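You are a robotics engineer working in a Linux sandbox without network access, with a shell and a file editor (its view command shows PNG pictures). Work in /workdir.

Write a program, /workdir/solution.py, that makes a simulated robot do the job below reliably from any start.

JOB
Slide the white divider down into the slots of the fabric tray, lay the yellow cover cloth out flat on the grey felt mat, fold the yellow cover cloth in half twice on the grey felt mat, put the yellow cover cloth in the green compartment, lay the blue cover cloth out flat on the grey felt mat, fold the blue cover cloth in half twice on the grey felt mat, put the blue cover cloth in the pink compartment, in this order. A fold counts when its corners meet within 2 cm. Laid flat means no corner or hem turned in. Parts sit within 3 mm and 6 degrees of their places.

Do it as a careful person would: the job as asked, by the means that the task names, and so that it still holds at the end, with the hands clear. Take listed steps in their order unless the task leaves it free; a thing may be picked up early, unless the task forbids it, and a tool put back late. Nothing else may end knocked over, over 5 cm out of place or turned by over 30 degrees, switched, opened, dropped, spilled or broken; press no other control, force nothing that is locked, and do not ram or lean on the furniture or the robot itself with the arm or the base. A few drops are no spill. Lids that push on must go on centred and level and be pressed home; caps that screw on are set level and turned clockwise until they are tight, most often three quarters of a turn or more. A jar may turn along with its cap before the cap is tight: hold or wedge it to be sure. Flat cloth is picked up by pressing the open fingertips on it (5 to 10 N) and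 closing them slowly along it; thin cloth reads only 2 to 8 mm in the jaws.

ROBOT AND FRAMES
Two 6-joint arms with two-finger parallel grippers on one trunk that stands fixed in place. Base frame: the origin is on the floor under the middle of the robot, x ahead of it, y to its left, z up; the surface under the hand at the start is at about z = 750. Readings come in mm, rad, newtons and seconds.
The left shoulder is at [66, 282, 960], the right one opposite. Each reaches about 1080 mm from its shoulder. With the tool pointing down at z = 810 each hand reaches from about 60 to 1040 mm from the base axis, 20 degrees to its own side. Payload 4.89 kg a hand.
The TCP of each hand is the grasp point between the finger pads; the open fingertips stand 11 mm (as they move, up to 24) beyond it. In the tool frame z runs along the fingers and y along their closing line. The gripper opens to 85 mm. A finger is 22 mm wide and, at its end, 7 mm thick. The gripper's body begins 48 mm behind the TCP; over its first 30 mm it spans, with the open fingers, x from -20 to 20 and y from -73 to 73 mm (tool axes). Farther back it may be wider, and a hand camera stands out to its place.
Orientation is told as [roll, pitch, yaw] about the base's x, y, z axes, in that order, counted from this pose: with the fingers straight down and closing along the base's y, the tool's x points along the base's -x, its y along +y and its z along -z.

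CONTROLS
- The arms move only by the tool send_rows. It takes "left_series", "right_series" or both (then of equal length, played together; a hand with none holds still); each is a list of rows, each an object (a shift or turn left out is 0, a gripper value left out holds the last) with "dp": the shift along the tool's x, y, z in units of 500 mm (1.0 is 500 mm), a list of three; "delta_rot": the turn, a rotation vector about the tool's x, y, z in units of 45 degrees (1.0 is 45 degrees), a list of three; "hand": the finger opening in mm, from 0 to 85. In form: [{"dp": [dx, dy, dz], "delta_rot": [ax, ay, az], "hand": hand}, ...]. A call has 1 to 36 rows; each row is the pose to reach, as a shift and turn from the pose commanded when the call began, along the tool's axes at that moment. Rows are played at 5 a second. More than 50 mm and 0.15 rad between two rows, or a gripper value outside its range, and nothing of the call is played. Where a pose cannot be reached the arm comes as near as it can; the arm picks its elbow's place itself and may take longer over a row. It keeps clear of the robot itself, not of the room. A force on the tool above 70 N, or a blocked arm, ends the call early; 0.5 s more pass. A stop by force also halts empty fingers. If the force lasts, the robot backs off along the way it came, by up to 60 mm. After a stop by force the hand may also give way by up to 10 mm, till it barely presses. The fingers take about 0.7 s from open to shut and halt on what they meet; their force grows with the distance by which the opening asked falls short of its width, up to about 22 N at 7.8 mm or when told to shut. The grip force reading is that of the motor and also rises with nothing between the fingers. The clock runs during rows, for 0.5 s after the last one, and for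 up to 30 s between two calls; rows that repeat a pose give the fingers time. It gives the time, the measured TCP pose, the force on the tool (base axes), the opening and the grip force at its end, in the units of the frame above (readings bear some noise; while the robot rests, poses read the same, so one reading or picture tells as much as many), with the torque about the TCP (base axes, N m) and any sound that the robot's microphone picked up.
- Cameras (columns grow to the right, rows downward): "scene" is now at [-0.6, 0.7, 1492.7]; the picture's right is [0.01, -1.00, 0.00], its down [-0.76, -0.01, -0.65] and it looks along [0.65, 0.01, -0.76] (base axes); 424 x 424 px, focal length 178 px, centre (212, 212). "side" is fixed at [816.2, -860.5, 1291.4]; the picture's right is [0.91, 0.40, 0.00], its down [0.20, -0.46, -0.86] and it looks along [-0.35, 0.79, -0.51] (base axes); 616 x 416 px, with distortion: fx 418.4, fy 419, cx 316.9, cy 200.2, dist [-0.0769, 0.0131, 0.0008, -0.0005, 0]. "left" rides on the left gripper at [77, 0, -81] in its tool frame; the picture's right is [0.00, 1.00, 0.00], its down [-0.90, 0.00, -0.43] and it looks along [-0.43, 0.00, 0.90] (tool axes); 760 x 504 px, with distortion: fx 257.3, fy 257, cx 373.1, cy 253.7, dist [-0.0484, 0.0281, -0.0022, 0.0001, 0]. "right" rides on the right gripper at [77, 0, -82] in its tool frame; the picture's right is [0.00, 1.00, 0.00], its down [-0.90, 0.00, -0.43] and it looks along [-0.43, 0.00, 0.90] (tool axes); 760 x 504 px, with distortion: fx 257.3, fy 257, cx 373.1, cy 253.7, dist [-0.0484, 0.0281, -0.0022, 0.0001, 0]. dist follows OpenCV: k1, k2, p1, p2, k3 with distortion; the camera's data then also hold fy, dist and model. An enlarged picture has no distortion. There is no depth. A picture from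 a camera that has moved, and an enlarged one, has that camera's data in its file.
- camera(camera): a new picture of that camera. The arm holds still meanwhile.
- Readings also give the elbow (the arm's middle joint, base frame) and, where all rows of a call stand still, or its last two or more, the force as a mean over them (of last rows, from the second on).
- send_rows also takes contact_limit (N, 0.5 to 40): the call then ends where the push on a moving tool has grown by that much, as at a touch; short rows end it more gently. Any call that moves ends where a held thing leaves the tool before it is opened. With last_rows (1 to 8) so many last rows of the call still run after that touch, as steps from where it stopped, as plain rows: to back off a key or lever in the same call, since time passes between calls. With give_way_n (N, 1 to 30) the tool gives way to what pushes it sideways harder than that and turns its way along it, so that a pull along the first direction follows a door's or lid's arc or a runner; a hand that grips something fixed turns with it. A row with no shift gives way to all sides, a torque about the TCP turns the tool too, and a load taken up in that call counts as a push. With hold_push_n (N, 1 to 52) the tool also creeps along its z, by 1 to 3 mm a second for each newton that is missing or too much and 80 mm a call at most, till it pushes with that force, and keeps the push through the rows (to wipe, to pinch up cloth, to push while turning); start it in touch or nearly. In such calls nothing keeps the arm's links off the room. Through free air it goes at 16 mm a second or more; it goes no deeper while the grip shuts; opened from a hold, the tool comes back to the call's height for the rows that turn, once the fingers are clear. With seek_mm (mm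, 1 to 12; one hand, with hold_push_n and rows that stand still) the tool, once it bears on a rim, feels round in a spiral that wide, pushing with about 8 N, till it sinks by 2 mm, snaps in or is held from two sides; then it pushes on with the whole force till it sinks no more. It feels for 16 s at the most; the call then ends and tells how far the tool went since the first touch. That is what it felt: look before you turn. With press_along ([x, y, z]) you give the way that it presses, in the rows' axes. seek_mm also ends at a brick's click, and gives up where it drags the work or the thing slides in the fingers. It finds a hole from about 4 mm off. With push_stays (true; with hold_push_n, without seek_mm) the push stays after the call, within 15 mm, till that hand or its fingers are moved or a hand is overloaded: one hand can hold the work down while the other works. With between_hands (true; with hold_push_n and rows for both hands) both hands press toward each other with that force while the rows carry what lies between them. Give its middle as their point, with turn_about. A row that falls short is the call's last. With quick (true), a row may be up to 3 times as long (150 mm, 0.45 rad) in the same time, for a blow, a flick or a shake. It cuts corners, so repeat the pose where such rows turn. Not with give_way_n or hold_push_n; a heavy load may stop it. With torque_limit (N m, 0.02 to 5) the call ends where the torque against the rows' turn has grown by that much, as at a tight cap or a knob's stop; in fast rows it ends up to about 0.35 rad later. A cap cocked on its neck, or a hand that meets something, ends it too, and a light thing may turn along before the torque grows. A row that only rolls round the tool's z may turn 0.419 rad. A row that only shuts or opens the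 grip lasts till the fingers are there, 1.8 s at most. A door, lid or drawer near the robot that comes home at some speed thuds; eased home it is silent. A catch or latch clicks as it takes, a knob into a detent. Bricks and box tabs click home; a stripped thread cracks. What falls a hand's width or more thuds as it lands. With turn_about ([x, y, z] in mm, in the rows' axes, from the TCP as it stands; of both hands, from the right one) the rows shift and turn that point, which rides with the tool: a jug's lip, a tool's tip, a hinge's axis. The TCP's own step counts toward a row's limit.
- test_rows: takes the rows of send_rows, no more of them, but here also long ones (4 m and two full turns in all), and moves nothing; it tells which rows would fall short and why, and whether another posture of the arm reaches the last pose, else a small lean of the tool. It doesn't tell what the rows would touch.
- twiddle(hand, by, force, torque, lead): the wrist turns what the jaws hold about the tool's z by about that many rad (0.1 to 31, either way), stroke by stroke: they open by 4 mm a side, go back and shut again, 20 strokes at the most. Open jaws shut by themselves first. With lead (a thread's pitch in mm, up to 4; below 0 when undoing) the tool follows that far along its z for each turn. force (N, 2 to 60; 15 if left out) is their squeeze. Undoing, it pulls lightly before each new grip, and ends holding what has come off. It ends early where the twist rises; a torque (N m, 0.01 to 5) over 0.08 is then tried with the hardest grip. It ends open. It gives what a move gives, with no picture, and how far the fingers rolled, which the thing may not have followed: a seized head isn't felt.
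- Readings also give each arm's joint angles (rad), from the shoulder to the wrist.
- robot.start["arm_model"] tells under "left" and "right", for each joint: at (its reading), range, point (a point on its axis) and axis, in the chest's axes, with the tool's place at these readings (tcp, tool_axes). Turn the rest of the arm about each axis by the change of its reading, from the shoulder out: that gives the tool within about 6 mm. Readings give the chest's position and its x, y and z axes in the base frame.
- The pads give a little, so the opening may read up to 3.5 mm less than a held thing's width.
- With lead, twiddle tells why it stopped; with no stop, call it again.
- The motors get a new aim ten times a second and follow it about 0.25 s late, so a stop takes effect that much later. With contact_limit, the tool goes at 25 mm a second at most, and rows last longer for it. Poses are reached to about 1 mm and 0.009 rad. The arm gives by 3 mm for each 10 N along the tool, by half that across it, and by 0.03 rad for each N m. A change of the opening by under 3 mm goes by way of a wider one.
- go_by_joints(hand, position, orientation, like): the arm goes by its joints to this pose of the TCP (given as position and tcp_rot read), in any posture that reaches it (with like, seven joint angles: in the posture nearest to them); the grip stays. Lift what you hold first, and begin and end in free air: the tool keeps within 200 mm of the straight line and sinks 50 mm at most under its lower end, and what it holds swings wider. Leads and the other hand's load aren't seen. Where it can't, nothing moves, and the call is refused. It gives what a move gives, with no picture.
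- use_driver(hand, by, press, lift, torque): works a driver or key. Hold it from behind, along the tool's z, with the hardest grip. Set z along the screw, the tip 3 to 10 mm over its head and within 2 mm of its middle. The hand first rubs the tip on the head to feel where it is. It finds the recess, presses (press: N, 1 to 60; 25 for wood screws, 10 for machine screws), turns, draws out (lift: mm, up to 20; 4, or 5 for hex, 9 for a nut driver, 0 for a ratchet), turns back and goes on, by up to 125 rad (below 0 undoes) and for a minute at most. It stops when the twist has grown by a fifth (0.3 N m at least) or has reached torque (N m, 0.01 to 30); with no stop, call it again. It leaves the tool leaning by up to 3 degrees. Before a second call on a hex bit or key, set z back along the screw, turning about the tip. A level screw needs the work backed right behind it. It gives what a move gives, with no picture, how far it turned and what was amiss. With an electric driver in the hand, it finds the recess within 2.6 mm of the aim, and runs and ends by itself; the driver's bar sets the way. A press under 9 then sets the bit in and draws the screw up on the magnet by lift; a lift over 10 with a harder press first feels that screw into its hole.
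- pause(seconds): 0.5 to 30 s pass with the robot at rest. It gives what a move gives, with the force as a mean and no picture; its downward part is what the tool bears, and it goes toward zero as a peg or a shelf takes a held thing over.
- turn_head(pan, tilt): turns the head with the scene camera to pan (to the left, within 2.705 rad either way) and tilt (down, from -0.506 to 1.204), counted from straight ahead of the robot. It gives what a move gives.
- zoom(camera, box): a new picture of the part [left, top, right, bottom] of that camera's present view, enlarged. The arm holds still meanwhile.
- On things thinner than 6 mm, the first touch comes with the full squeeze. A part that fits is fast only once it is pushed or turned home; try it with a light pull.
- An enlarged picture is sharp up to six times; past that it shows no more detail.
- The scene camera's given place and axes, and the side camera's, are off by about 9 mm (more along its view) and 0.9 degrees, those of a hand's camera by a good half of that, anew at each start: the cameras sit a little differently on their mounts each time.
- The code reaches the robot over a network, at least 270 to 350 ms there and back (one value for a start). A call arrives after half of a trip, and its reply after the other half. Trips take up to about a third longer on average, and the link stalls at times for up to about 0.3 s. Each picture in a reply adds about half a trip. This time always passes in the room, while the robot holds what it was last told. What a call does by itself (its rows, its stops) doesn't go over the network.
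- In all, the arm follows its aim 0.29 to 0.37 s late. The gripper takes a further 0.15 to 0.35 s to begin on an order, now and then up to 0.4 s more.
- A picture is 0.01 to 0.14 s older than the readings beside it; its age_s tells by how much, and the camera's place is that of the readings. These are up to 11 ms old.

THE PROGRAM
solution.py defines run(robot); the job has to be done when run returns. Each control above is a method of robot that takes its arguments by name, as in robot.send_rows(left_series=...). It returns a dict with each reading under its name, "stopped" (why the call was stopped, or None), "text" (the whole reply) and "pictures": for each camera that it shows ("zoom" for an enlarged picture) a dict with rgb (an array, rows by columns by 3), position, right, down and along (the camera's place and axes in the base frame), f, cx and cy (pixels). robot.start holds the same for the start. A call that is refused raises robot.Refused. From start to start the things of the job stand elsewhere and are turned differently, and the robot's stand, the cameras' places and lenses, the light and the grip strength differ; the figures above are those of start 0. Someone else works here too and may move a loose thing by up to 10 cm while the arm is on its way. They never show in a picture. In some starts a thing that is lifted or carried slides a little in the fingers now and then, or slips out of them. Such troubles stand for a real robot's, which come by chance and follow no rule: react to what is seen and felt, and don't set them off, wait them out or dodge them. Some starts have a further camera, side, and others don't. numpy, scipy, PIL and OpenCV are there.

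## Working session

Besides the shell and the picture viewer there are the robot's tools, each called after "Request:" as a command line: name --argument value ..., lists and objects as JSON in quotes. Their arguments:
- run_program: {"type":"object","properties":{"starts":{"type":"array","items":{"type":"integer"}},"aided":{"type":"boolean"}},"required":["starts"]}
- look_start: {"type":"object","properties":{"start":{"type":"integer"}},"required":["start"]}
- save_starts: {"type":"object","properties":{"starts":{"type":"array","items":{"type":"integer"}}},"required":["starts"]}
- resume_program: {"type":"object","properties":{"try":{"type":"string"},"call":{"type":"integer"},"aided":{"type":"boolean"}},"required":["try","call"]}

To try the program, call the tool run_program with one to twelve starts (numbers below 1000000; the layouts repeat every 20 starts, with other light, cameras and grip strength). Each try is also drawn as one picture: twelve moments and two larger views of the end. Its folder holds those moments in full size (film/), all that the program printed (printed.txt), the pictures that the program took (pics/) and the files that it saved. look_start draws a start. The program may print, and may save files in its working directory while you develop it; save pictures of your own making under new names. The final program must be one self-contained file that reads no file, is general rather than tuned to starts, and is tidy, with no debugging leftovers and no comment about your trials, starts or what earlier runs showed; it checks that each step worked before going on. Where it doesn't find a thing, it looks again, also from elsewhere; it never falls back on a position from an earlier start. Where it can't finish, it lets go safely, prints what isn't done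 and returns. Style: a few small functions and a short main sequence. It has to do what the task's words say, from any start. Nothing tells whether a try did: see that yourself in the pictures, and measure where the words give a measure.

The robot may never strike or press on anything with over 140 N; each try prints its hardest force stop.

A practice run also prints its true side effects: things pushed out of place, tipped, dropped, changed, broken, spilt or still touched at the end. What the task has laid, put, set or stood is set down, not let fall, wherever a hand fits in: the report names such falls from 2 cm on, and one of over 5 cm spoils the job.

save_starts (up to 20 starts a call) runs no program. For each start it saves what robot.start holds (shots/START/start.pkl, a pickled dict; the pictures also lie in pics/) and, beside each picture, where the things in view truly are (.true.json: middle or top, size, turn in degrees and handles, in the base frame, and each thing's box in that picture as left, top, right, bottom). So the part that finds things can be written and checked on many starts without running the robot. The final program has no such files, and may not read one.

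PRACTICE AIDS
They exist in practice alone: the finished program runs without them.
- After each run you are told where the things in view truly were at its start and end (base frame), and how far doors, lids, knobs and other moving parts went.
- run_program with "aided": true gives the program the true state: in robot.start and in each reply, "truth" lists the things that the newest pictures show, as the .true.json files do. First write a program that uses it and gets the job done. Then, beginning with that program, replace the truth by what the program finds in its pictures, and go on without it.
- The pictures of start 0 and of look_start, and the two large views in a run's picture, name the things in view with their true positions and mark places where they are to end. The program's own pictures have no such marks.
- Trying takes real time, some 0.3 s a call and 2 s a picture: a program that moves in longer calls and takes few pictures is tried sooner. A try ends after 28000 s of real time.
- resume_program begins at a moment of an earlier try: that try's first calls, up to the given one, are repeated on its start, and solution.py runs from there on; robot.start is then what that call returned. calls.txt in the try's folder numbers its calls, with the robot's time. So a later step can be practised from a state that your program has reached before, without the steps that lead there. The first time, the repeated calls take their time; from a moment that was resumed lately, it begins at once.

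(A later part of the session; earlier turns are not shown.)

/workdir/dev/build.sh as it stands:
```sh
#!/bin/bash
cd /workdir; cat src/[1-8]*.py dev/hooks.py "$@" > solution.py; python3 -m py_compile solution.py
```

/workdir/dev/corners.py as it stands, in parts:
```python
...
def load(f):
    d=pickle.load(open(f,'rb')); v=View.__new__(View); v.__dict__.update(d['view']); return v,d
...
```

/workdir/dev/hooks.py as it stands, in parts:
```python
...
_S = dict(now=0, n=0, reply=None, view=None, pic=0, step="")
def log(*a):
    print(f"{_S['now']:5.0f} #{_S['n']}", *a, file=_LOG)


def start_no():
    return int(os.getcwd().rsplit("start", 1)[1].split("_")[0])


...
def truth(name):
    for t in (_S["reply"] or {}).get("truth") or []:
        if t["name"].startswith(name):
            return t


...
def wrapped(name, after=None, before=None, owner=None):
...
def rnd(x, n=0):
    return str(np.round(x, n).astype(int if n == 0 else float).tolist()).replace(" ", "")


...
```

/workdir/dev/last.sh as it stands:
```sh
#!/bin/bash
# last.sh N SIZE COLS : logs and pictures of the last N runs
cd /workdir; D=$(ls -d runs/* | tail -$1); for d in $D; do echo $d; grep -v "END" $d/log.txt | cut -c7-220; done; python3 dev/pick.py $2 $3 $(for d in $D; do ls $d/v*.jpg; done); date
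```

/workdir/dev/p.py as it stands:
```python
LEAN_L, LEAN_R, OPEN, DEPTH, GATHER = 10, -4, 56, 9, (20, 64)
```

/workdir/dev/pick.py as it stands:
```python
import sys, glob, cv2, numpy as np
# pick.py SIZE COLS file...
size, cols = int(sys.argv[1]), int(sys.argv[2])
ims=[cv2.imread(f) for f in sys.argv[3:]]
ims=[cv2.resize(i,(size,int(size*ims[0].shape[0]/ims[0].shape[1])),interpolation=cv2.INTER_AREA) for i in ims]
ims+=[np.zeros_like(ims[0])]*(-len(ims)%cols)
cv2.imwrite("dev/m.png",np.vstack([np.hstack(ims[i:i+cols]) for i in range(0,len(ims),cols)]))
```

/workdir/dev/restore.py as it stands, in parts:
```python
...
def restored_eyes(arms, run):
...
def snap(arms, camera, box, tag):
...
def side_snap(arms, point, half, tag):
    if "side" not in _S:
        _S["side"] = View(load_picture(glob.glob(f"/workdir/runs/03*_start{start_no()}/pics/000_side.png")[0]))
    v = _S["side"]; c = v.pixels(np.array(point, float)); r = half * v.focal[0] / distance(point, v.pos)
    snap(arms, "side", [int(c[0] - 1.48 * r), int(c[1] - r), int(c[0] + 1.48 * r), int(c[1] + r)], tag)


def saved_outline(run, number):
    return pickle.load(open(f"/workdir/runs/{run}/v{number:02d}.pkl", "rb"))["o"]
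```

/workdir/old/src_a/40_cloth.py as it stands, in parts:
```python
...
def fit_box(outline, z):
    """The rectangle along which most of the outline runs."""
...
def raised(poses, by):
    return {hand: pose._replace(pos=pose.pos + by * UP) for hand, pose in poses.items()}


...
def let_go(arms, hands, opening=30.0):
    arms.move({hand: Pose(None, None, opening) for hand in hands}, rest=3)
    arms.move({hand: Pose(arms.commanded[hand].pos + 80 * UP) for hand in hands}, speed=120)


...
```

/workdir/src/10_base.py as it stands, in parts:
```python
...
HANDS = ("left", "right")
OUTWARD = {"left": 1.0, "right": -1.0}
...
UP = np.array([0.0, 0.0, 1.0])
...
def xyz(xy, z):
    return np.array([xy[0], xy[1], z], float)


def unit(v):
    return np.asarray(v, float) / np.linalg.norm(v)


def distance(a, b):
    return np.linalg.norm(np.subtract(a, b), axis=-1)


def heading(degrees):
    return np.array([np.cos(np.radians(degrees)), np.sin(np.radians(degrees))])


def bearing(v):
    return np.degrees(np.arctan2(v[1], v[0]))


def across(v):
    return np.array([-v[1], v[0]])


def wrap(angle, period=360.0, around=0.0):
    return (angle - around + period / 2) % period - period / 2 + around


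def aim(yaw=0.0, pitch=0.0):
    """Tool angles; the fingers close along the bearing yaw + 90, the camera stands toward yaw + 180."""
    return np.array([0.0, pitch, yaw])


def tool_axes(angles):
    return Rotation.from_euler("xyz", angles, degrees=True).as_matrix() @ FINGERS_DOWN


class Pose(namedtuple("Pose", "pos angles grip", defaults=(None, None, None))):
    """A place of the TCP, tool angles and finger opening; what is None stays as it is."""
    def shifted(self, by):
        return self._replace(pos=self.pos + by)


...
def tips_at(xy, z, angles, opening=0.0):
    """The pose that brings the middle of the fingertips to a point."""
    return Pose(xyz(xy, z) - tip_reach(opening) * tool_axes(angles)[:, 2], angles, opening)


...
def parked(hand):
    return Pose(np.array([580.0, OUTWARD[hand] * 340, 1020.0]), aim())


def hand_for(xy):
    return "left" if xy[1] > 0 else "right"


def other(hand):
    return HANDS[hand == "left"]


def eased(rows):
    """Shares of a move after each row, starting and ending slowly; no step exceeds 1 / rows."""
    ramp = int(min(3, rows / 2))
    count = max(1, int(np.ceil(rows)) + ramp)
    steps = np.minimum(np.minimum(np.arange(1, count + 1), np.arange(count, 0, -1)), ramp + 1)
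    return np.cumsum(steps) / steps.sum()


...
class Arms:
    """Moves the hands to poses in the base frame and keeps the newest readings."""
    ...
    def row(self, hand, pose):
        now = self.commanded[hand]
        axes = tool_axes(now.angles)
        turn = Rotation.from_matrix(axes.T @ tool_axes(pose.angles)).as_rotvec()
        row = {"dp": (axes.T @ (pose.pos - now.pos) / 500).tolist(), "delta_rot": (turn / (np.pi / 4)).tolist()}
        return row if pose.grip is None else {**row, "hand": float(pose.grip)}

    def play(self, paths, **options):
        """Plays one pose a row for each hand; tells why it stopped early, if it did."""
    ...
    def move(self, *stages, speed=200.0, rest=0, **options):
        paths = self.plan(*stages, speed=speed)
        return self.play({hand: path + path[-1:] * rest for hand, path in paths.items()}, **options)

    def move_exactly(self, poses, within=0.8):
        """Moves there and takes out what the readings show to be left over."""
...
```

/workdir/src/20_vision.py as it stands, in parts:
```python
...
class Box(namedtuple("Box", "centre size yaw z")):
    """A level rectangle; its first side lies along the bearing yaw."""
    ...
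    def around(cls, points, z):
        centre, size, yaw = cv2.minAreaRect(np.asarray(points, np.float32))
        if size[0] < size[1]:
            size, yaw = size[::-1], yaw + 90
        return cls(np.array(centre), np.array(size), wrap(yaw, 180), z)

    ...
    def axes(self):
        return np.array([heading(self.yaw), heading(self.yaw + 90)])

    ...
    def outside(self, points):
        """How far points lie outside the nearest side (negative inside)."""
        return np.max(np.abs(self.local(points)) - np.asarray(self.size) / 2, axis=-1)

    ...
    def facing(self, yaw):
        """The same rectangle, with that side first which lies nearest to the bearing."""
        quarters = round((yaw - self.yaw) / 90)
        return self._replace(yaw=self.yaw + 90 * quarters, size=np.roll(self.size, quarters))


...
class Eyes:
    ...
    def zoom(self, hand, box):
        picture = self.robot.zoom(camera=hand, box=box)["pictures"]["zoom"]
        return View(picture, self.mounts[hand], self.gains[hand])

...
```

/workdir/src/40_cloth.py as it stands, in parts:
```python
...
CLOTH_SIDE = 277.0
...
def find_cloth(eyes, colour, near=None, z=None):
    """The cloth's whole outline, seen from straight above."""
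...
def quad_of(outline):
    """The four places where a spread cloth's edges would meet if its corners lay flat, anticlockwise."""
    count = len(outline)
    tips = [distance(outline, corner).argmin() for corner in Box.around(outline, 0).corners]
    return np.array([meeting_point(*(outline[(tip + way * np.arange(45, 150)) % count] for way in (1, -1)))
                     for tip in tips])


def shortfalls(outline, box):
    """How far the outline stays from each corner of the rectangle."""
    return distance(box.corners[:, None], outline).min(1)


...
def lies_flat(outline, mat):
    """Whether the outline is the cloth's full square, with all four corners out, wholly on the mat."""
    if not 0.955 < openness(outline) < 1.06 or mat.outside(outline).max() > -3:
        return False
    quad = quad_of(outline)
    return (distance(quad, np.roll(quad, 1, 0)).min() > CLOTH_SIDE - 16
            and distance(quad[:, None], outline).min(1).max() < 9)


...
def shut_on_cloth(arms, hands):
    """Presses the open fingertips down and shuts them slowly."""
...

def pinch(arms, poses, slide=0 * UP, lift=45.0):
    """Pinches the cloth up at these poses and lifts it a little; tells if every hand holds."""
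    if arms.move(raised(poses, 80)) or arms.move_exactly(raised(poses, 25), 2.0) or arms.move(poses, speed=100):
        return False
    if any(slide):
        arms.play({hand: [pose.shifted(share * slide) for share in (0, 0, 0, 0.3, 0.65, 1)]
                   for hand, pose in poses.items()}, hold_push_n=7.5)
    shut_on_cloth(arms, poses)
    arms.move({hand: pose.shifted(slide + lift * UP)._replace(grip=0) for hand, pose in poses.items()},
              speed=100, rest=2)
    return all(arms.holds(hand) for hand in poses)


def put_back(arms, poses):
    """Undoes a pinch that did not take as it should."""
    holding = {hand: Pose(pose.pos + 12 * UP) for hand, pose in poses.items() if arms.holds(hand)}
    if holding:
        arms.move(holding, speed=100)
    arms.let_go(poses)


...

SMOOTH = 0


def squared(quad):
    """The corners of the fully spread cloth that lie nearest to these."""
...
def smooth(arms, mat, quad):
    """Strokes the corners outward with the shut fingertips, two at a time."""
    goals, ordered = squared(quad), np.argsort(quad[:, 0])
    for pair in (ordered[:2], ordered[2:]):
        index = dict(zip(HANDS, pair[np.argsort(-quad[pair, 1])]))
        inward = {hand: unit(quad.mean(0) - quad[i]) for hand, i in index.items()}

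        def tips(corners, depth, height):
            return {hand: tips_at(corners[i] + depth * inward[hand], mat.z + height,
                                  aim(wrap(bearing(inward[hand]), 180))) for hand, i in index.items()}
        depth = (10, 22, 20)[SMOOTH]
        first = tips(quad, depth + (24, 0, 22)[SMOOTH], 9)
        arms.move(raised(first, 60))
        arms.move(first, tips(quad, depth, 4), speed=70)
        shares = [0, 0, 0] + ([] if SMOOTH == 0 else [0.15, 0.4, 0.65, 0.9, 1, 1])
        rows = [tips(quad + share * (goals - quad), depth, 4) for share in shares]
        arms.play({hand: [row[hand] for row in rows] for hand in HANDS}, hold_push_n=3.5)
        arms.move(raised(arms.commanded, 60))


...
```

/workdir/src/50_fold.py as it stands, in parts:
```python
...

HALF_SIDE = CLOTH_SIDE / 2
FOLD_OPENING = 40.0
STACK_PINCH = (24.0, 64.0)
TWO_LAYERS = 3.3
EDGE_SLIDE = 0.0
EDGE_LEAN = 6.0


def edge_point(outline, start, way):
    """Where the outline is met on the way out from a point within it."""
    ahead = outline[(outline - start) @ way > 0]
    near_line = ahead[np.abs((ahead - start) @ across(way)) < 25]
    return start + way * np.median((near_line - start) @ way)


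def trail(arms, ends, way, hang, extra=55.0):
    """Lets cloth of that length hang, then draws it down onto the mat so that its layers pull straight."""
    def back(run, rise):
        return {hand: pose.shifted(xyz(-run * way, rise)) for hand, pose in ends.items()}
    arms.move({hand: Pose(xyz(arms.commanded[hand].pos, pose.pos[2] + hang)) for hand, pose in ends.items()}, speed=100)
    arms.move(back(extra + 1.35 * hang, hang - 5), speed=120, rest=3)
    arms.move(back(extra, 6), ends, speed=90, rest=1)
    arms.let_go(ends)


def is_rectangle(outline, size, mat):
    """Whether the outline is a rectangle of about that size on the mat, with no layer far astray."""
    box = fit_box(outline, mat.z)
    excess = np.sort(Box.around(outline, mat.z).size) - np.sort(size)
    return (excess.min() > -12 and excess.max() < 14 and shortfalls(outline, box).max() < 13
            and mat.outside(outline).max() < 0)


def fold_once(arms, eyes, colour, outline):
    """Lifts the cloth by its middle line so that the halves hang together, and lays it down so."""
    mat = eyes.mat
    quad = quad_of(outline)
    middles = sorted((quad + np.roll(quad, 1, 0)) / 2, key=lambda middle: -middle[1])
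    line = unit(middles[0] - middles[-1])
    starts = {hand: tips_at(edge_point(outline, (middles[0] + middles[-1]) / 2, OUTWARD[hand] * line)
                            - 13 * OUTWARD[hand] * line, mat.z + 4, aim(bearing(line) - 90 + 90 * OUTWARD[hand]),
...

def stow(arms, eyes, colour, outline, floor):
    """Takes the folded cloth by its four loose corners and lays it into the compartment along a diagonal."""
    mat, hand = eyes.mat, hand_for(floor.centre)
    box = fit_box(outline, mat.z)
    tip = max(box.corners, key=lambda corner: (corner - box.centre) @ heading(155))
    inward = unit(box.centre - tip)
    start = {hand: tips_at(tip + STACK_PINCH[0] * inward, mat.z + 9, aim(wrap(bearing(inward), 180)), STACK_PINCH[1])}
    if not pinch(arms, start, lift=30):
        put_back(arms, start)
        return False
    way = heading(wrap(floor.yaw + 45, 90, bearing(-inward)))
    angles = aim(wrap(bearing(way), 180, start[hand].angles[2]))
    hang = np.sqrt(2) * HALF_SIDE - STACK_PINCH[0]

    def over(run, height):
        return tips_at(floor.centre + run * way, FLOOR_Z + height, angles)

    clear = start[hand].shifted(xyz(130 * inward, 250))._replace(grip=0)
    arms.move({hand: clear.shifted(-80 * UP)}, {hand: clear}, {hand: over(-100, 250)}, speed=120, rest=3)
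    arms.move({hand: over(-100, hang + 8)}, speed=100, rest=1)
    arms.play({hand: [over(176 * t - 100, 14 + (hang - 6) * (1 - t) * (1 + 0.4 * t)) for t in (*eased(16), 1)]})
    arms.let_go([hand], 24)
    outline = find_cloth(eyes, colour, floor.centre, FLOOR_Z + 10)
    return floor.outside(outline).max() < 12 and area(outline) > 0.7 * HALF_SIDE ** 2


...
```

```bash
cd /workdir; cp -r src old/src_1706; python3 - <<'EOF'
s=open("src/50_fold.py").read()
a=s.index("HALF_SIDE ="); b=s.index("def stow(")
new='''HALF_SIDE = CLOTH_SIDE / 2
FIRST_OPENING = 40.0
SECOND_OPENING = 64.0
STACK_PINCH = (24.0, 64.0)
TWO_LAYERS = 3.0
FOLD_LEAN = -6.0


def edge_point(outline, start, way):
    """Where the outline is met on the way out from a point within it."""
    ahead = outline[(outline - start) @ way > 0]
    near_line = ahead[np.abs((ahead - start) @ across(way)) < 25]
    return start + way * np.median((near_line - start) @ way)


def trail(arms, ends, way, hang):
    """Lets that length of cloth hang, brushes its hems backward on the mat and lays it down."""
    runs = np.cumsum([0, 15, 1.1 * (hang - 39), 110])
    rises = [0, 2, hang - 37, hang - 2]

    def back(run):
        return {hand: pose.shifted(xyz(-run * way, np.interp(run, runs, rises))) for hand, pose in ends.items()}
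    top = raised(back(runs[-1]), 12)
    rows = [back(runs[-1] * (1 - share)) for share in (*eased(runs[-1] / 14), 1)]
    if not (arms.move({hand: Pose(xyz(arms.commanded[hand].pos, pose.pos[2])) for hand, pose in top.items()}, speed=100)
            or arms.move(top, back(runs[-1]), speed=120, rest=3)):
        arms.play({hand: [row[hand] for row in rows] for hand in ends})
    arms.let_go(ends)


def drape(arms, mat, starts, line, way, thinnest=0.0):
    """Lifts the cloth by its middle line so that the halves hang together, and lays it down so."""
    if not pinch(arms, starts) or arms.opening("left") < thinnest:
        put_back(arms, starts)
        return False
    span = starts["left"].pos[:2] - starts["right"].pos[:2]
    middle, turn = mat.centre + 95 * way, aim(wrap(bearing(line) - bearing(span)))
    ends = {hand: Pose(xyz(middle + OUTWARD[hand] * (np.linalg.norm(span) - 3) / 2 * line, pose.pos[2] + 10),
                       pose.angles + turn, 0) for hand, pose in starts.items()}
    trail(arms, ends, way, HALF_SIDE - starts["left"].grip / 2 - 3)
    return True


def is_rectangle(outline, size, mat):
    """Whether the outline is a rectangle of about that size on the mat, with no layer far astray."""
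    box = fit_box(outline, mat.z)
    excess = np.sort(Box.around(outline, mat.z).size) - np.sort(size)
    return (excess.min() > -12 and excess.max() < 14 and shortfalls(outline, box).max() < 13
            and mat.outside(outline).max() < 0)


def fold_once(arms, eyes, colour, outline):
    """Halves the cloth along a line that runs away from the robot; its open edge comes to the left."""
    mat = eyes.mat
    quad = quad_of(outline)
    near, *_, far = sorted((quad + np.roll(quad, 1, 0)) / 2, key=lambda middle: middle[0])
    line = unit(far - near)
    starts = {hand: tips_at(edge_point(outline, (near + far) / 2, OUTWARD[hand] * line) - 13 * OUTWARD[hand] * line,
                            mat.z + 4, aim(bearing(line)), FIRST_OPENING) for hand in HANDS}
    drape(arms, mat, starts, heading(0), heading(-90))
    outline = find_cloth(eyes, colour, mat.centre)
    return outline if is_rectangle(outline, (CLOTH_SIDE, HALF_SIDE), mat) else None


def fold_again(arms, eyes, colour, outline):
    """Halves the halved cloth crosswise; the left hand has to take both layers of the open edge."""
    mat = eyes.mat
    for opening in (SECOND_OPENING, 72.0, 80.0):
        box = fit_box(outline, mat.z).facing(90)
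        line = box.axes[0]
        starts = {hand: tips_at(edge_point(outline, box.centre, OUTWARD[hand] * line) - depth * OUTWARD[hand] * line,
                                mat.z + 6, aim(box.yaw - 90 - 90 * OUTWARD[hand], FOLD_LEAN), opening)
                  for hand, depth in zip(HANDS, (10, 13))}
        folded = drape(arms, mat, starts, heading(90), heading(0), TWO_LAYERS)
        outline = find_cloth(eyes, colour, mat.centre)
        if folded:
            return outline if is_rectangle(outline, (HALF_SIDE, HALF_SIDE), mat) else None
        if not is_rectangle(outline, (CLOTH_SIDE, HALF_SIDE), mat):
            break
    return None


'''
open("src/50_fold.py","w").write(s[:a]+new+s[b:])
s=open("src/40_cloth.py").read()
s=s.replace('''def pinch(arms, poses, slide=0 * UP, lift=45.0):''','''def pinch(arms, poses, lift=45.0):''')
s=s.replace('''    if any(slide):
        arms.play({hand: [pose.shifted(share * slide) for share in (0, 0, 0, 0.3, 0.65, 1)]
                   for hand, pose in poses.items()}, hold_push_n=7.5)
''','')
s=s.replace('''    arms.move({hand: pose.shifted(slide + lift * UP)._replace(grip=0) for hand, pose in poses.items()},
              speed=100, rest=2)
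''','''    arms.move({hand: pose.shifted(lift * UP)._replace(grip=0) for hand, pose in poses.items()}, speed=100, rest=2)
''')
s=s.replace("distance(quad[:, None], outline).min(1).max() < 9)","distance(quad[:, None], outline).min(1).max() < 7)")
s=s.replace("SMOOTH = 0\n\n\n","")
s=s.replace('''        depth = (10, 22, 20)[SMOOTH]
        first = tips(quad, depth + (24, 0, 22)[SMOOTH], 9)
        arms.move(raised(first, 60))
        arms.move(first, tips(quad, depth, 4), speed=70)
        shares = [0, 0, 0] + ([] if SMOOTH == 0 else [0.15, 0.4, 0.65, 0.9, 1, 1])
        rows = [tips(quad + share * (goals - quad), depth, 4) for share in shares]
''','''        arms.move(tips(quad, 42, 70))
        arms.move(tips(quad, 42, 9), tips(quad, 20, 4), speed=70)
        rows = [tips(quad + share * (goals - quad), 20, 4) for share in (0, 0, 0, 0.15, 0.4, 0.65, 0.9, 1, 1)]
''')
open("src/40_cloth.py","w").write(s)
EOF
cat > dev/g4.py <<'EOF'

def gather(arms, eyes, colour, outline, depth, opening):
    mat, hand = eyes.mat, "right"
    box = fit_box(outline, mat.z)
    tip = max(box.corners, key=lambda corner: (corner - box.centre) @ heading(135))
    inward = unit(box.centre - tip)
    start = {hand: tips_at(tip + depth * inward, mat.z + 9, aim(wrap(bearing(inward), 180)), opening)}
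    arms.move({**raised(start, 80), "left": parked("left")}); arms.move_exactly(raised(start, 25), 2.0); arms.move(start, speed=100)
    shut_on_cloth(arms, start)
    log("GATHER w", arms.opening(hand))
    arms.move({hand: Pose(arms.commanded[hand].pos + 5 * UP)})
    arms.let_go([hand])
    return find_cloth(eyes, colour, box.centre)

def _trail_log(arms, *a):
    log("TRAIL", *[f"{h[0]} w{arms.opening(h)} g{arms.readings[h + '_grasp_force']:.0f}" for h in HANDS])
wrapped("let_go", before=lambda arms, *a: _S["step"].startswith("fold") and _trail_log(arms), owner=Arms)
EOF
cat > dev/g5.py <<'EOF'

@guarded
def run(robot):
    globals().update(PARAMS)
    k = start_no(); arms = Arms(robot); eyes = restored_eyes(arms, f"035_start{k}"); mat = eyes.mat
    colour = ["yellow", "blue"][k % 2]
    outline = saved_outline(f"035_start{k}", {2: 7, 11: 6, 3: 8, 4: 6, 0: 8, 1: 6}[k])
    outline = fold_once(arms, eyes, colour, outline)
    fold_again(arms, eyes, colour, outline)
    o = pickle.load(open(f"v{_S['pic']:02d}.pkl", "rb"))["o"]
    side_snap(arms, xyz(o.mean(0), 760), 90, "laid")
    o = gather(arms, eyes, colour, o, 20, 64)
    side_snap(arms, xyz(o.mean(0), 760), 90, "gathered")
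EOF
echo "PARAMS = dict(SECOND_OPENING=64.0)" > dev/p.py; dev/build.sh dev/restore.py dev/g4.py dev/g5.py dev/p.py
```

```text
(no output)
```

Request:
resume_program --try "035_start2" --call 120 --aided true

```text
start 2: the program ran to its end; ended at 426 s after 37 calls; force stops 0; side effects: none; picture: runs/047_start2/film.png
truly, at the start (base frame, mm): white divider middle [615.0, -475.0, 779.0], turned -13.0 degrees; yellow cover cloth middle [556.0, 307.0, 767.0], its own corners [[517.0, 301.0, 752.0], [540.0, 397.0, 751.0], [505.0, 247.0, 774.0], [600.0, 181.0, 751.0]], 27% lying open; grey felt mat top [625.0, -15.0, 754.0], turned -90.0 degrees; green compartment top [723.0, -315.0, 757.0], turned -90.0 degrees; blue cover cloth middle [750.0, 308.0, 766.0], its own corners [[645.0, 335.0, 751.0], [712.0, 268.0, 751.0], [785.0, 182.0, 751.0], [804.0, 389.0, 751.0]], 35% lying open; pink compartment top [544.0, -315.0, 757.0], turned -90.0 degrees; fabric tray middle [633.0, -315.0, 770.0], turned -90.0 degrees; slotted stand middle [615.0, -475.0, 760.0], turned -103.0 degrees; light switch rocker middle [1036.0, 200.0, 1143.0], turned to 7.0 degrees (shut -7.0, open 7.0)
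truly, at the end (base frame, mm): white divider middle [632.0, -315.0, 780.0], turned -90.0 degrees; yellow cover cloth middle [671.0, -10.0, 761.0], its own corners [[610.0, 56.0, 788.0], [610.0, 54.0, 776.0], [604.0, 48.0, 776.0], [614.0, 44.0, 761.0]], 24% lying open; grey felt mat top [625.0, -15.0, 754.0], turned -90.0 degrees; green compartment top [722.0, -315.0, 757.0], turned -90.0 degrees; blue cover cloth middle [750.0, 308.0, 766.0], its own corners [[645.0, 335.0, 751.0], [712.0, 268.0, 751.0], [785.0, 182.0, 751.0], [804.0, 389.0, 751.0]], 35% lying open; pink compartment top [543.0, -315.0, 757.0], turned -90.0 degrees; fabric tray middle [633.0, -315.0, 770.0], turned -90.0 degrees
truly, parts that move: light switch rocker turns from -7 (shut) to 7 (open) degrees: 7 at the start, 7 to 7 on the way, 7 at the end
```

```bash
cd /workdir; dev/last.sh 1 300 5
```

```text
runs/047_start2
#6 PINCH fold1 True l[738,12]y2o40 w2.6 g7 r[489,3]y2o40 w2.6 g3
#9 TRAIL l w2.6 g7 r w2.6 g3
#13 SEEN v1 yellow after fold1 A=0.50 box[275,138] around[281,142] short[3,2,1,1] dent-3 | open 0.52 top 768 GAPS [4,8]
#13 RESULT fold1 True
#18 PINCH fold2 True l[626,8]y-90o64 w4.1 g21 r[625,-111]y90o64 w3.3 g20
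#21 TRAIL l w4.6 g21 r w4.4 g21
#25 SEEN v2 yellow after fold2 A=0.26 box[143,138] around[146,140] short[2,5,3,6] dent-5 | open 0.26 top 775 SPREAD 24 flat24 [[-2,1,24],[-2,4,16],[-8,-9,5],[11,5,8]]
#25 RESULT fold2 True
#31 GATHER w 6.7
#32 TRAIL l w30.3 g0 r w3.7 g21
#36 SEEN v4 yellow after fold2 A=0.24 box[134,137] around[142,141] short[4,5,1,5] dent-8 | open 0.24 top 789 SPREAD 30 flat13 [[0,6,38],[0,4,26],[-6,-2,26],[4,-6,11]]
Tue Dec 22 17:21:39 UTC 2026
```

View /workdir/dev/m.png

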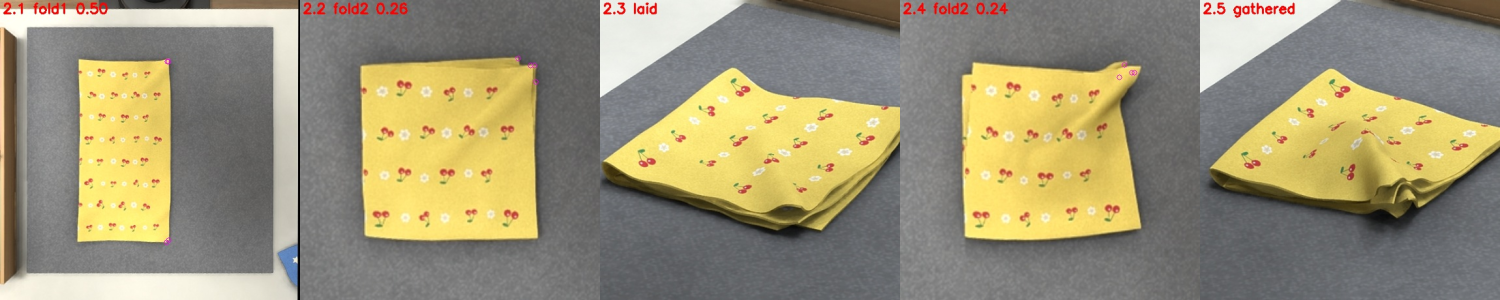

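```bash
cd /workdir; cat >> dev/g4.py <<'EOF'

def pat(arms, mat, xy, yaw, force, rows, hand=None, z=6, opening=0):
    hand = hand or hand_for(xy)
    pose = tips_at(xy, mat.z + z, aim(wrap(yaw, 180)), opening)
    arms.move({hand: pose.shifted(45 * UP), other(hand): parked(other(hand))})
    arms.move({hand: pose}, speed=80)
    arms.play({hand: [pose] * rows}, hold_push_n=force)
    log("PAT", rnd(xy), "z", round(arms.pose(hand).pos[2] - pose.pos[2] + z, 1), arms.readings[hand + "_contact_force"])
    arms.move({hand: pose.shifted(60 * UP)}, speed=100)
EOF
cat > dev/g6.py <<'EOF'

@guarded
def run(robot):
    globals().update(PARAMS)
    k = start_no(); arms = Arms(robot); eyes = restored_eyes(arms, f"035_start{k}"); mat = eyes.mat
    colour = ["yellow", "blue"][k % 2]
    outline = find_cloth(eyes, colour, mat.centre)
    tc = np.array(truth(colour)["own_corners"]); i = tc[:, 2].argmax(); log(rnd(tc))
    inward = unit(outline.mean(0) - tc[i, :2])
    side_snap(arms, xyz(tc[i, :2] + 20 * inward, 760), 50, "before")
    for force, rows in ((6, 4), (25, 36)):
        pat(arms, mat, tc[i, :2] + 8 * inward, bearing(inward), force, rows)
        outline = find_cloth(eyes, colour, mat.centre)
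        side_snap(arms, xyz(tc[i, :2] + 20 * inward, 760), 50, f"pat{force}")
    outline = fold_once(arms, eyes, colour, outline)
    fold_again(arms, eyes, colour, outline)
    o = pickle.load(open(f"v{_S['pic']:02d}.pkl", "rb"))["o"]
    box = fit_box(o, mat.z); tip = max(box.corners, key=lambda corner: (corner - box.centre) @ heading(135)); inward = unit(box.centre - tip)
    side_snap(arms, xyz(tip + 20 * inward, 760), 50, "laid")
    for force, rows in ((6, 4), (25, 36)):
        pat(arms, mat, tip + 14 * inward, bearing(inward), force, rows, z=10)
        find_cloth(eyes, colour, mat.centre)
        side_snap(arms, xyz(tip + 20 * inward, 760), 50, f"pat{force}")
EOF
dev/build.sh dev/restore.py dev/g4.py dev/g6.py dev/p.py
```

```text
(no output)
```

Request:
resume_program --try "035_start2" --call 120 --aided true

```text
start 2: the program ran to its end; ended at 468 s after 58 calls; force stops 1, the hardest at 70 N; side effects: none; picture: runs/048_start2/film.png
truly, at the start (base frame, mm): white divider middle [615.0, -475.0, 779.0], turned -13.0 degrees; yellow cover cloth middle [556.0, 307.0, 767.0], its own corners [[517.0, 301.0, 752.0], [540.0, 397.0, 751.0], [505.0, 247.0, 774.0], [600.0, 181.0, 751.0]], 27% lying open; grey felt mat top [625.0, -15.0, 754.0], turned -90.0 degrees; green compartment top [723.0, -315.0, 757.0], turned -90.0 degrees; blue cover cloth middle [750.0, 308.0, 766.0], its own corners [[645.0, 335.0, 751.0], [712.0, 268.0, 751.0], [785.0, 182.0, 751.0], [804.0, 389.0, 751.0]], 35% lying open; pink compartment top [544.0, -315.0, 757.0], turned -90.0 degrees; fabric tray middle [633.0, -315.0, 770.0], turned -90.0 degrees; slotted stand middle [615.0, -475.0, 760.0], turned -103.0 degrees; light switch rocker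 middle [1036.0, 200.0, 1143.0], turned to 7.0 degrees (shut -7.0, open 7.0)
truly, at the end (base frame, mm): white divider middle [632.0, -315.0, 780.0], turned -90.0 degrees; yellow cover cloth middle [678.0, -15.0, 759.0], its own corners [[612.0, 54.0, 768.0], [612.0, 53.0, 761.0], [608.0, 39.0, 755.0], [630.0, 55.0, 759.0]], 26% lying open; grey felt mat top [625.0, -15.0, 754.0], turned -90.0 degrees; green compartment top [722.0, -315.0, 757.0], turned -90.0 degrees; blue cover cloth middle [750.0, 308.0, 766.0], its own corners [[645.0, 335.0, 751.0], [712.0, 268.0, 751.0], [785.0, 182.0, 751.0], [804.0, 389.0, 751.0]], 35% lying open; pink compartment top [543.0, -315.0, 757.0], turned -90.0 degrees; fabric tray middle [633.0, -315.0, 770.0], turned -90.0 degrees
truly, parts that move: light switch rocker turns from -7 (shut) to 7 (open) degrees: 7 at the start, 7 to 7 on the way, 7 at the end
```

```bash
cd /workdir; dev/last.sh 1 300 5 | grep -v TRAIL; D=$(ls -d runs/* | tail -1); python3 dev/pick.py 330 4 $D/v0{2,4,6,8,9}.jpg $D/v1{1,2,3}.jpg
```

```text
runs/048_start2
#2 SEEN v1 yellow after  A=0.99 sh[4,2,3,2] [279,276,274,275] | open 1.0 top 764 err[4,0,1,1] z[1,10,2,1]
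#2 [[471,139,764],[481,-135,756],[756,-127,755],[745,149,755]]
#6 PAT [477,134] z 2.4 [-0.5, 0.2, 3.8]
#9 SEEN v3 yellow after  A=0.99 sh[1,4,1,2] [274,280,276,274] | open 1.0 top 761 err[1,3,1,1] z[1,1,6,2]
#13 !! stops so far: 1, the hardest at 70 N | stopped in row 6 (left hand): the force on the tool passed its limit at 70 N (the w=0.0,85.1
#13 PAT [477,134] z 3.4 [-0.9, 0.4, 2.5]
#16 SEEN v5 yellow after  A=0.99 sh[4,1,2,2] [279,277,274,274] | open 1.0 top 761 err[4,1,1,2] z[1,5,2,1]
#23 PINCH fold1 True l[738,12]y2o40 w2.7 g3 r[489,3]y2o40 w2.8 g5
#30 SEEN v7 yellow after fold1 A=0.50 box[276,139] around[281,143] short[4,2,1,1] dent-3 | open 0.53 top 766 GAPS [5,8]
#30 RESULT fold1 True
#36 PINCH fold2 True l[625,8]y-90o64 w4.3 g21 r[625,-111]y90o64 w3.8 g20
#43 SEEN v8 yellow after fold2 A=0.26 box[143,139] around[146,142] short[2,4,4,14] dent-10 | open 0.26 top 779 SPREAD 27 flat27 [[-3,3,21],[-3,3,13],[-8,-11,5],[14,5,9]]
#43 RESULT fold2 False
#47 PAT [620,45] z 4.5 [-1.5, 0.1, 6.9]
#50 SEEN v10 yellow after fold2 A=0.26 box[144,139] around[147,141] short[2,3,4,14] dent-10 | open 0.26 top 779 SPREAD 27 flat27 [[-3,4,18],[-4,3,12],[-8,-11,5],[14,5,9]]
#54 PAT [620,45] z 4.1 [-7.4, 3.8, 25.4]
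#57 SEEN v12 yellow after fold2 A=0.26 box[144,139] around[147,142] short[2,3,4,14] dent-10 | open 0.26 top 779 SPREAD 27 flat27 [[-4,4,18],[-4,3,11],[-8,-11,5],[14,5,9]]
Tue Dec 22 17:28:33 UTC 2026
```

View /workdir/dev/m.png

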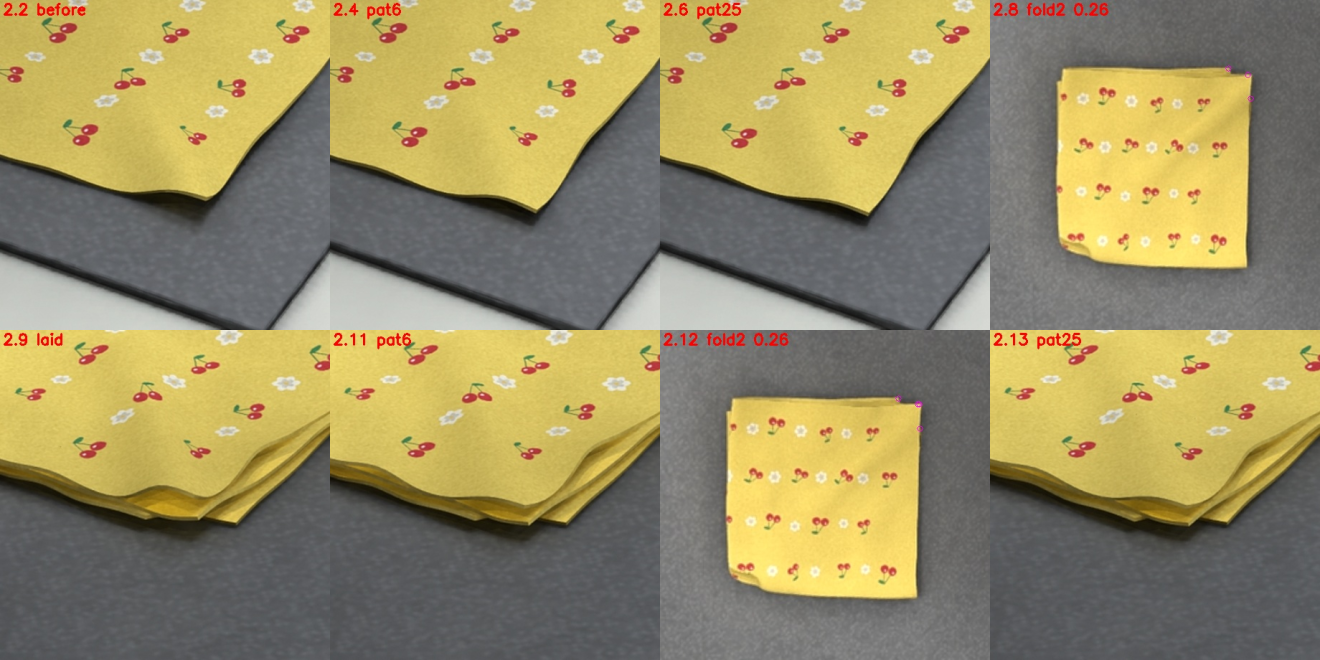

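```bash
cd /workdir; ls runs/047_start2/pics | grep png | tail -8; python3 - <<'EOF'
import glob,cv2,numpy as np
f=sorted(glob.glob("runs/047_start2/pics/*zoom*.png"))
ims=[cv2.imread(x) for x in f]; print([(x.split('/')[-1],i.shape) for x,i in zip(f,ims)][-5:])
g=sorted(glob.glob("runs/042_start2/pics/*zoom*.png"))
a=ims[-3]; b=cv2.imread(g[-1])
h=500
cv2.imwrite("dev/m.png",np.hstack([cv2.resize(i,(int(i.shape[1]*h/i.shape[0]),h)) for i in (a,b)]))
EOF
```

```text
153_zoom.png
168_zoom.png
182_zoom.png
183_zoom.png
194_zoom.png
195_zoom.png
[('168_zoom.png', (505, 760, 3)), ('182_zoom.png', (505, 760, 3)), ('183_zoom.png', (417, 616, 3)), ('194_zoom.png', (505, 760, 3)), ('195_zoom.png', (417, 616, 3))]
```

View /workdir/dev/m.png

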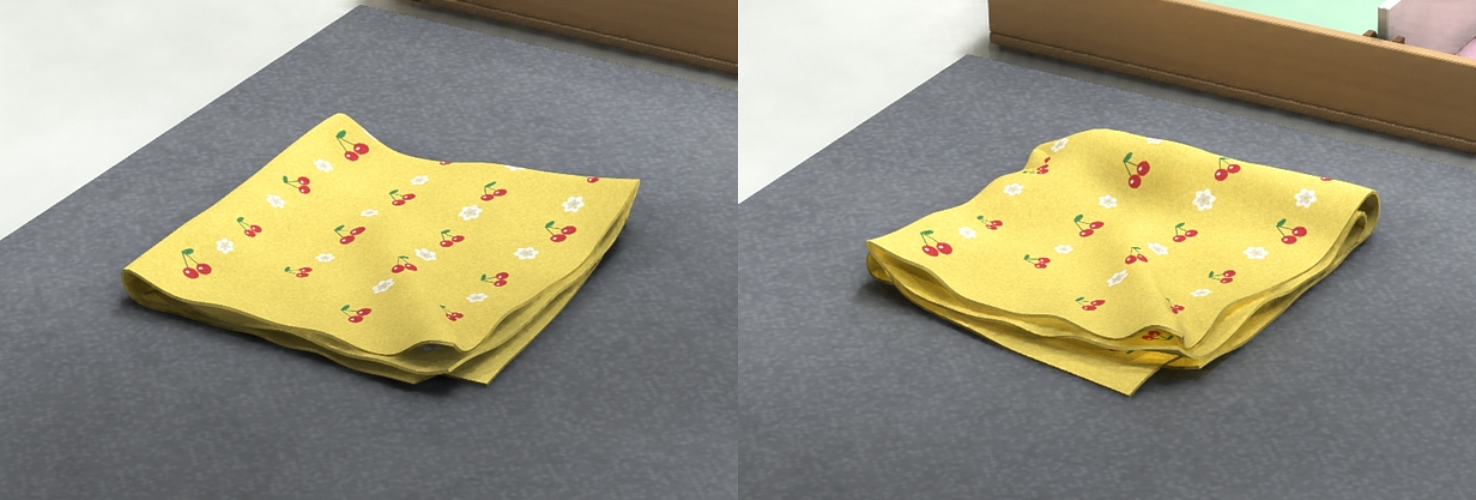

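```bash
cd /workdir; cat >> dev/g4.py <<'EOF'

def corners_now(arms, colour, tag, pic=True):
    if pic: snap(arms, "left", [213, 130, 533, 400], tag)
    else: arms.robot.zoom(camera="left", box=[100, 30, 660, 400])
    tc = np.array(truth(colour)["own_corners"]); p = arms.pose("left")
    tip = p.pos + 24 * tool_axes(p.angles)[:, 2]
    log("CORNERS", tag, "tip", rnd(tip), rnd(tc - tip))

def watched_trail(colour):
    def trail(arms, ends, way, hang):
        runs = np.cumsum([0, 15, 1.1 * (hang - 39), 110])
        rises = [0, 2, hang - 37, hang - 2]
        def back(run):
            return {hand: pose.shifted(xyz(-run * way, np.interp(run, runs, rises))) for hand, pose in ends.items()}
        top = raised(back(runs[-1]), 12)
        corners_now(arms, colour, "pinched")
        arms.move({hand: Pose(xyz(arms.commanded[hand].pos, pose.pos[2])) for hand, pose in top.items()}, speed=100)
        arms.move(top, speed=120, rest=3)
        corners_now(arms, colour, "hang")
        arms.move(back(runs[-1]), speed=120)
        arms.move(back(runs[2]), speed=70); corners_now(arms, colour, "brushed")
        arms.move(back(runs[1]), ends, speed=70); corners_now(arms, colour, "laid")
        arms.let_go(ends); corners_now(arms, colour, "released")
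    return trail
EOF
cat > dev/g6.py <<'EOF'

@guarded
def run(robot):
    globals().update(PARAMS)
    k = start_no(); arms = Arms(robot); eyes = restored_eyes(arms, f"035_start{k}"); mat = eyes.mat
    colour = ["yellow", "blue"][k % 2]
    outline = saved_outline(f"035_start{k}", {2: 7, 11: 6, 3: 8, 4: 6, 0: 8, 1: 6}[k])
    outline = fold_once(arms, eyes, colour, outline)
    log(rnd(np.array(truth(colour)["own_corners"])))
    globals()["trail"] = watched_trail(colour)
    fold_again(arms, eyes, colour, outline)
EOF
dev/build.sh dev/restore.py dev/g4.py dev/g6.py dev/p.py
```

```text
(no output)
```

Request:
resume_program --try "035_start2" --call 120 --aided true

```text
start 2: the program ran to its end; ended at 405 s after 33 calls; force stops 0; side effects: none; picture: runs/049_start2/film.png
truly, at the start (base frame, mm): white divider middle [615.0, -475.0, 779.0], turned -13.0 degrees; yellow cover cloth middle [556.0, 307.0, 767.0], its own corners [[517.0, 301.0, 752.0], [540.0, 397.0, 751.0], [505.0, 247.0, 774.0], [600.0, 181.0, 751.0]], 27% lying open; grey felt mat top [625.0, -15.0, 754.0], turned -90.0 degrees; green compartment top [723.0, -315.0, 757.0], turned -90.0 degrees; blue cover cloth middle [750.0, 308.0, 766.0], its own corners [[645.0, 335.0, 751.0], [712.0, 268.0, 751.0], [785.0, 182.0, 751.0], [804.0, 389.0, 751.0]], 35% lying open; pink compartment top [544.0, -315.0, 757.0], turned -90.0 degrees; fabric tray middle [633.0, -315.0, 770.0], turned -90.0 degrees; slotted stand middle [615.0, -475.0, 760.0], turned -103.0 degrees; light switch rocker middle [1036.0, 200.0, 1143.0], turned to 7.0 degrees (shut -7.0, open 7.0)
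truly, at the end (base frame, mm): white divider middle [632.0, -315.0, 780.0], turned -90.0 degrees; yellow cover cloth middle [671.0, -18.0, 760.0], its own corners [[607.0, 45.0, 770.0], [595.0, 32.0, 758.0], [599.0, 38.0, 755.0], [624.0, 54.0, 762.0]], 25% lying open; grey felt mat top [625.0, -15.0, 754.0], turned -90.0 degrees; green compartment top [722.0, -315.0, 757.0], turned -90.0 degrees; blue cover cloth middle [750.0, 308.0, 766.0], its own corners [[645.0, 335.0, 751.0], [712.0, 268.0, 751.0], [785.0, 182.0, 751.0], [804.0, 389.0, 751.0]], 35% lying open; pink compartment top [543.0, -315.0, 757.0], turned -90.0 degrees; fabric tray middle [633.0, -315.0, 770.0], turned -90.0 degrees
truly, parts that move: light switch rocker turns from -7 (shut) to 7 (open) degrees: 7 at the start, 7 to 7 on the way, 7 at the end
```

```bash
cd /workdir; dev/last.sh 1 300 5 | grep -v TRAIL; D=$(ls -d runs/* | tail -1); python3 dev/pick.py 400 3 $D/v0[2-7].jpg
```

```text
runs/049_start2
#6 PINCH fold1 True l[738,12]y2o40 w2.8 g3 r[489,3]y2o40 w2.6 g3
#13 SEEN v1 yellow after fold1 A=0.50 box[276,139] around[280,141] short[3,3,1,1] dent-3 | open 0.52 top 768 GAPS [4,10]
#13 RESULT fold1 True
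#13 [[488,12,768],[488,10,758],[765,11,758],[763,14,757]]
#19 PINCH fold2 True l[626,8]y-90o64 w3.6 g21 r[627,-112]y90o64 w4.5 g6
#20 CORNERS pinched tip [624,5,794] [[-99,5,-28],[-106,-2,-28],[112,-6,-32],[96,3,-39]]
#23 CORNERS hang tip [524,42,877] [[-19,10,-108],[24,-9,-122],[38,-13,-117],[18,6,-105]]
#26 CORNERS brushed tip [635,41,830] [[-78,14,-65],[-90,0,-75],[-79,-1,-75],[-53,14,-67]]
#28 CORNERS laid tip [719,42,763] [[-110,5,8],[-124,-9,-5],[-120,-4,-8],[-95,13,-1]]
#31 CORNERS released tip [719,41,843] [[-112,4,-73],[-124,-9,-85],[-120,-3,-88],[-95,13,-81]]
#33 SEEN v7 yellow after fold2 A=0.25 box[145,140] around[151,145] short[1,10,9,18] dent-13 | open 0.25 top 785 SPREAD 37 flat36 [[1,3,20],[-11,-10,8],[-7,-4,5],[18,12,12]]
#33 RESULT fold2 False
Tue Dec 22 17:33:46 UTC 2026
```

View /workdir/dev/m.png

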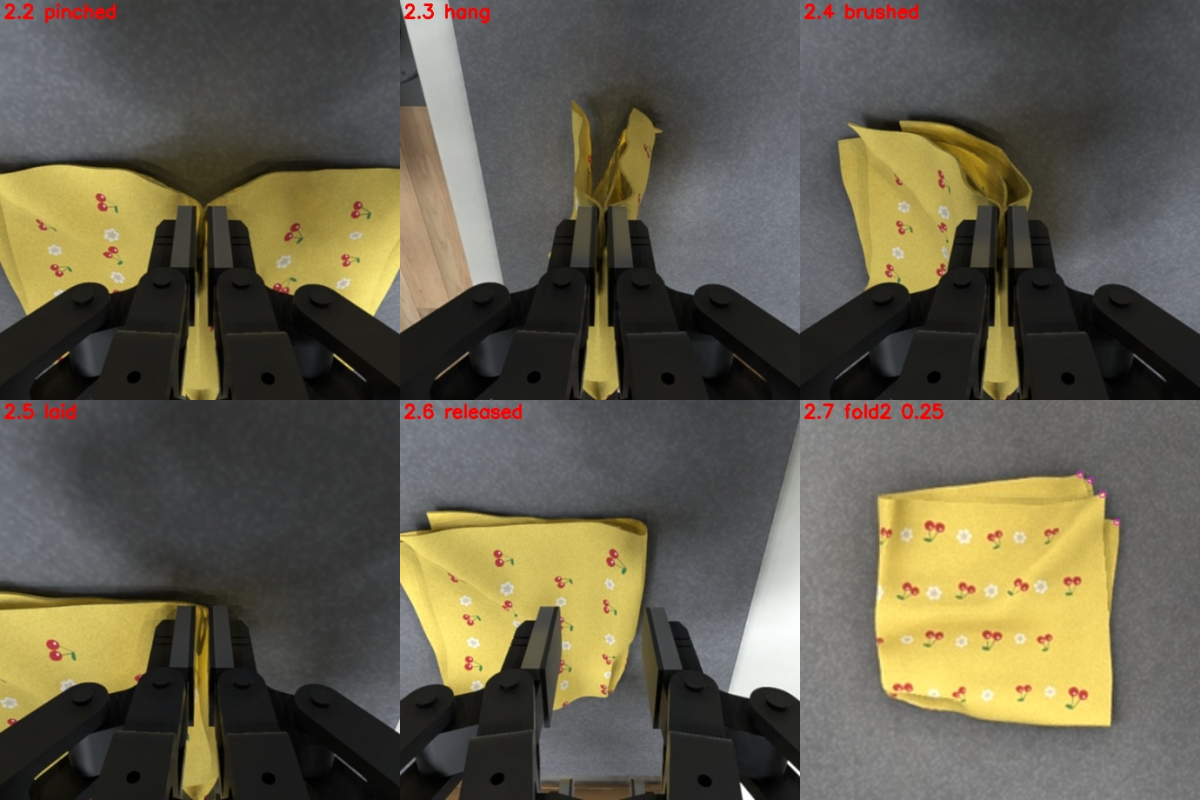

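```bash
cd /workdir; cat > dev/g7.py <<'EOF'

def squeeze(arms, hands, widths, force, shift=None):
    base = dict(arms.commanded)
    arms.play({h: [base[h]._replace(grip=w) for w in widths] for h in hands}, hold_push_n=force)

def report(arms, colour, tc0, tag):
    arms.robot.zoom(camera="left", box=[100, 30, 660, 400])
    tc = np.array(truth(colour)["own_corners"]); tip = arms.pose("left").pos
    log("SLIP", tag, "x", rnd(np.abs(tc[:, 0] - tip[0])), "y", rnd(tc[:, 1] - tc0[:, 1]), "w", arms.opening("left"), arms.readings["left_grasp_force"], arms.opening("right"))

@guarded
def run(robot):
    globals().update(PARAMS)
    k = start_no(); arms = Arms(robot); eyes = restored_eyes(arms, f"035_start{k}"); mat = eyes.mat
    colour = ["yellow", "blue"][k % 2]
    d = pickle.load(open(STATE[k], "rb")); outline, tc0 = d["o"], d["tc"]; _S["step"] = "fold2"
    box = fit_box(outline, mat.z).facing(90); line = box.axes[0]
    starts = {hand: tips_at(edge_point(outline, box.centre, OUTWARD[hand] * line) - depth * OUTWARD[hand] * line,
                            mat.z + 6, aim(box.yaw - 90 - 90 * OUTWARD[hand], lean), OPEN)
              for hand, depth, lean in zip(HANDS, (DEPTH, 13), (LEAN, -6))}
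    arms.move(raised(starts, 80)); arms.move_exactly(raised(starts, 25), 1.0)
    shut = [OPEN] * 3 + list(np.arange(OPEN - STEP, 19, -STEP)) + [0, 0]
    if MODE == "spine":
        arms.move({"right": starts["right"]}, speed=100); squeeze(arms, ["right"], shut, FORCE)
        arms.move({"right": starts["right"].shifted(35 * UP)._replace(grip=0), "left": starts["left"]}, speed=80)
        squeeze(arms, ["left"], shut, FORCE)
    else:
        arms.move(starts, speed=100); squeeze(arms, HANDS, shut, FORCE)
    if MODE == "twice":
        squeeze(arms, HANDS, [8, 16, 24, 32, 40, 48, 56, OPEN, OPEN, OPEN], 5)
        report(arms, colour, tc0, "opened")
        squeeze(arms, HANDS, shut, FORCE)
    arms.move({hand: pose.shifted(45 * UP)._replace(grip=0) for hand, pose in starts.items()}, speed=100, rest=2)
    report(arms, colour, tc0, f"{MODE} o{OPEN} f{FORCE} s{STEP} d{DEPTH} l{LEAN}")
    if LAY:
        span = starts["left"].pos[:2] - starts["right"].pos[:2]; way = heading(0)
        middle, turn = mat.centre + 95 * way, aim(wrap(90 - bearing(span)))
        ends = {hand: Pose(xyz(middle + OUTWARD[hand] * (np.linalg.norm(span) - 3) / 2 * heading(90), pose.pos[2] + 10),
                           pose.angles + turn, 0) for hand, pose in starts.items()}
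        trail(arms, ends, way, HALF_SIDE - OPEN / 2 - 3)
        find_cloth(eyes, colour, mat.centre)

STATE = {2: "/workdir/runs/049_start2/v01.pkl"}
MODE, OPEN, FORCE, STEP, DEPTH, LEAN, LAY = "plain", 64, 7.5, 10, 10, -6, 0
EOF
cat > dev/t.sh <<'EOF'
#!/bin/bash
cd /workdir; echo "PARAMS = dict($2)" > dev/p.py; dev/build.sh dev/restore.py dev/g4.py dev/$1.py dev/p.py
EOF
chmod +x dev/t.sh; dev/t.sh g7 'MODE="twice"'
```

```text
(no output)
```

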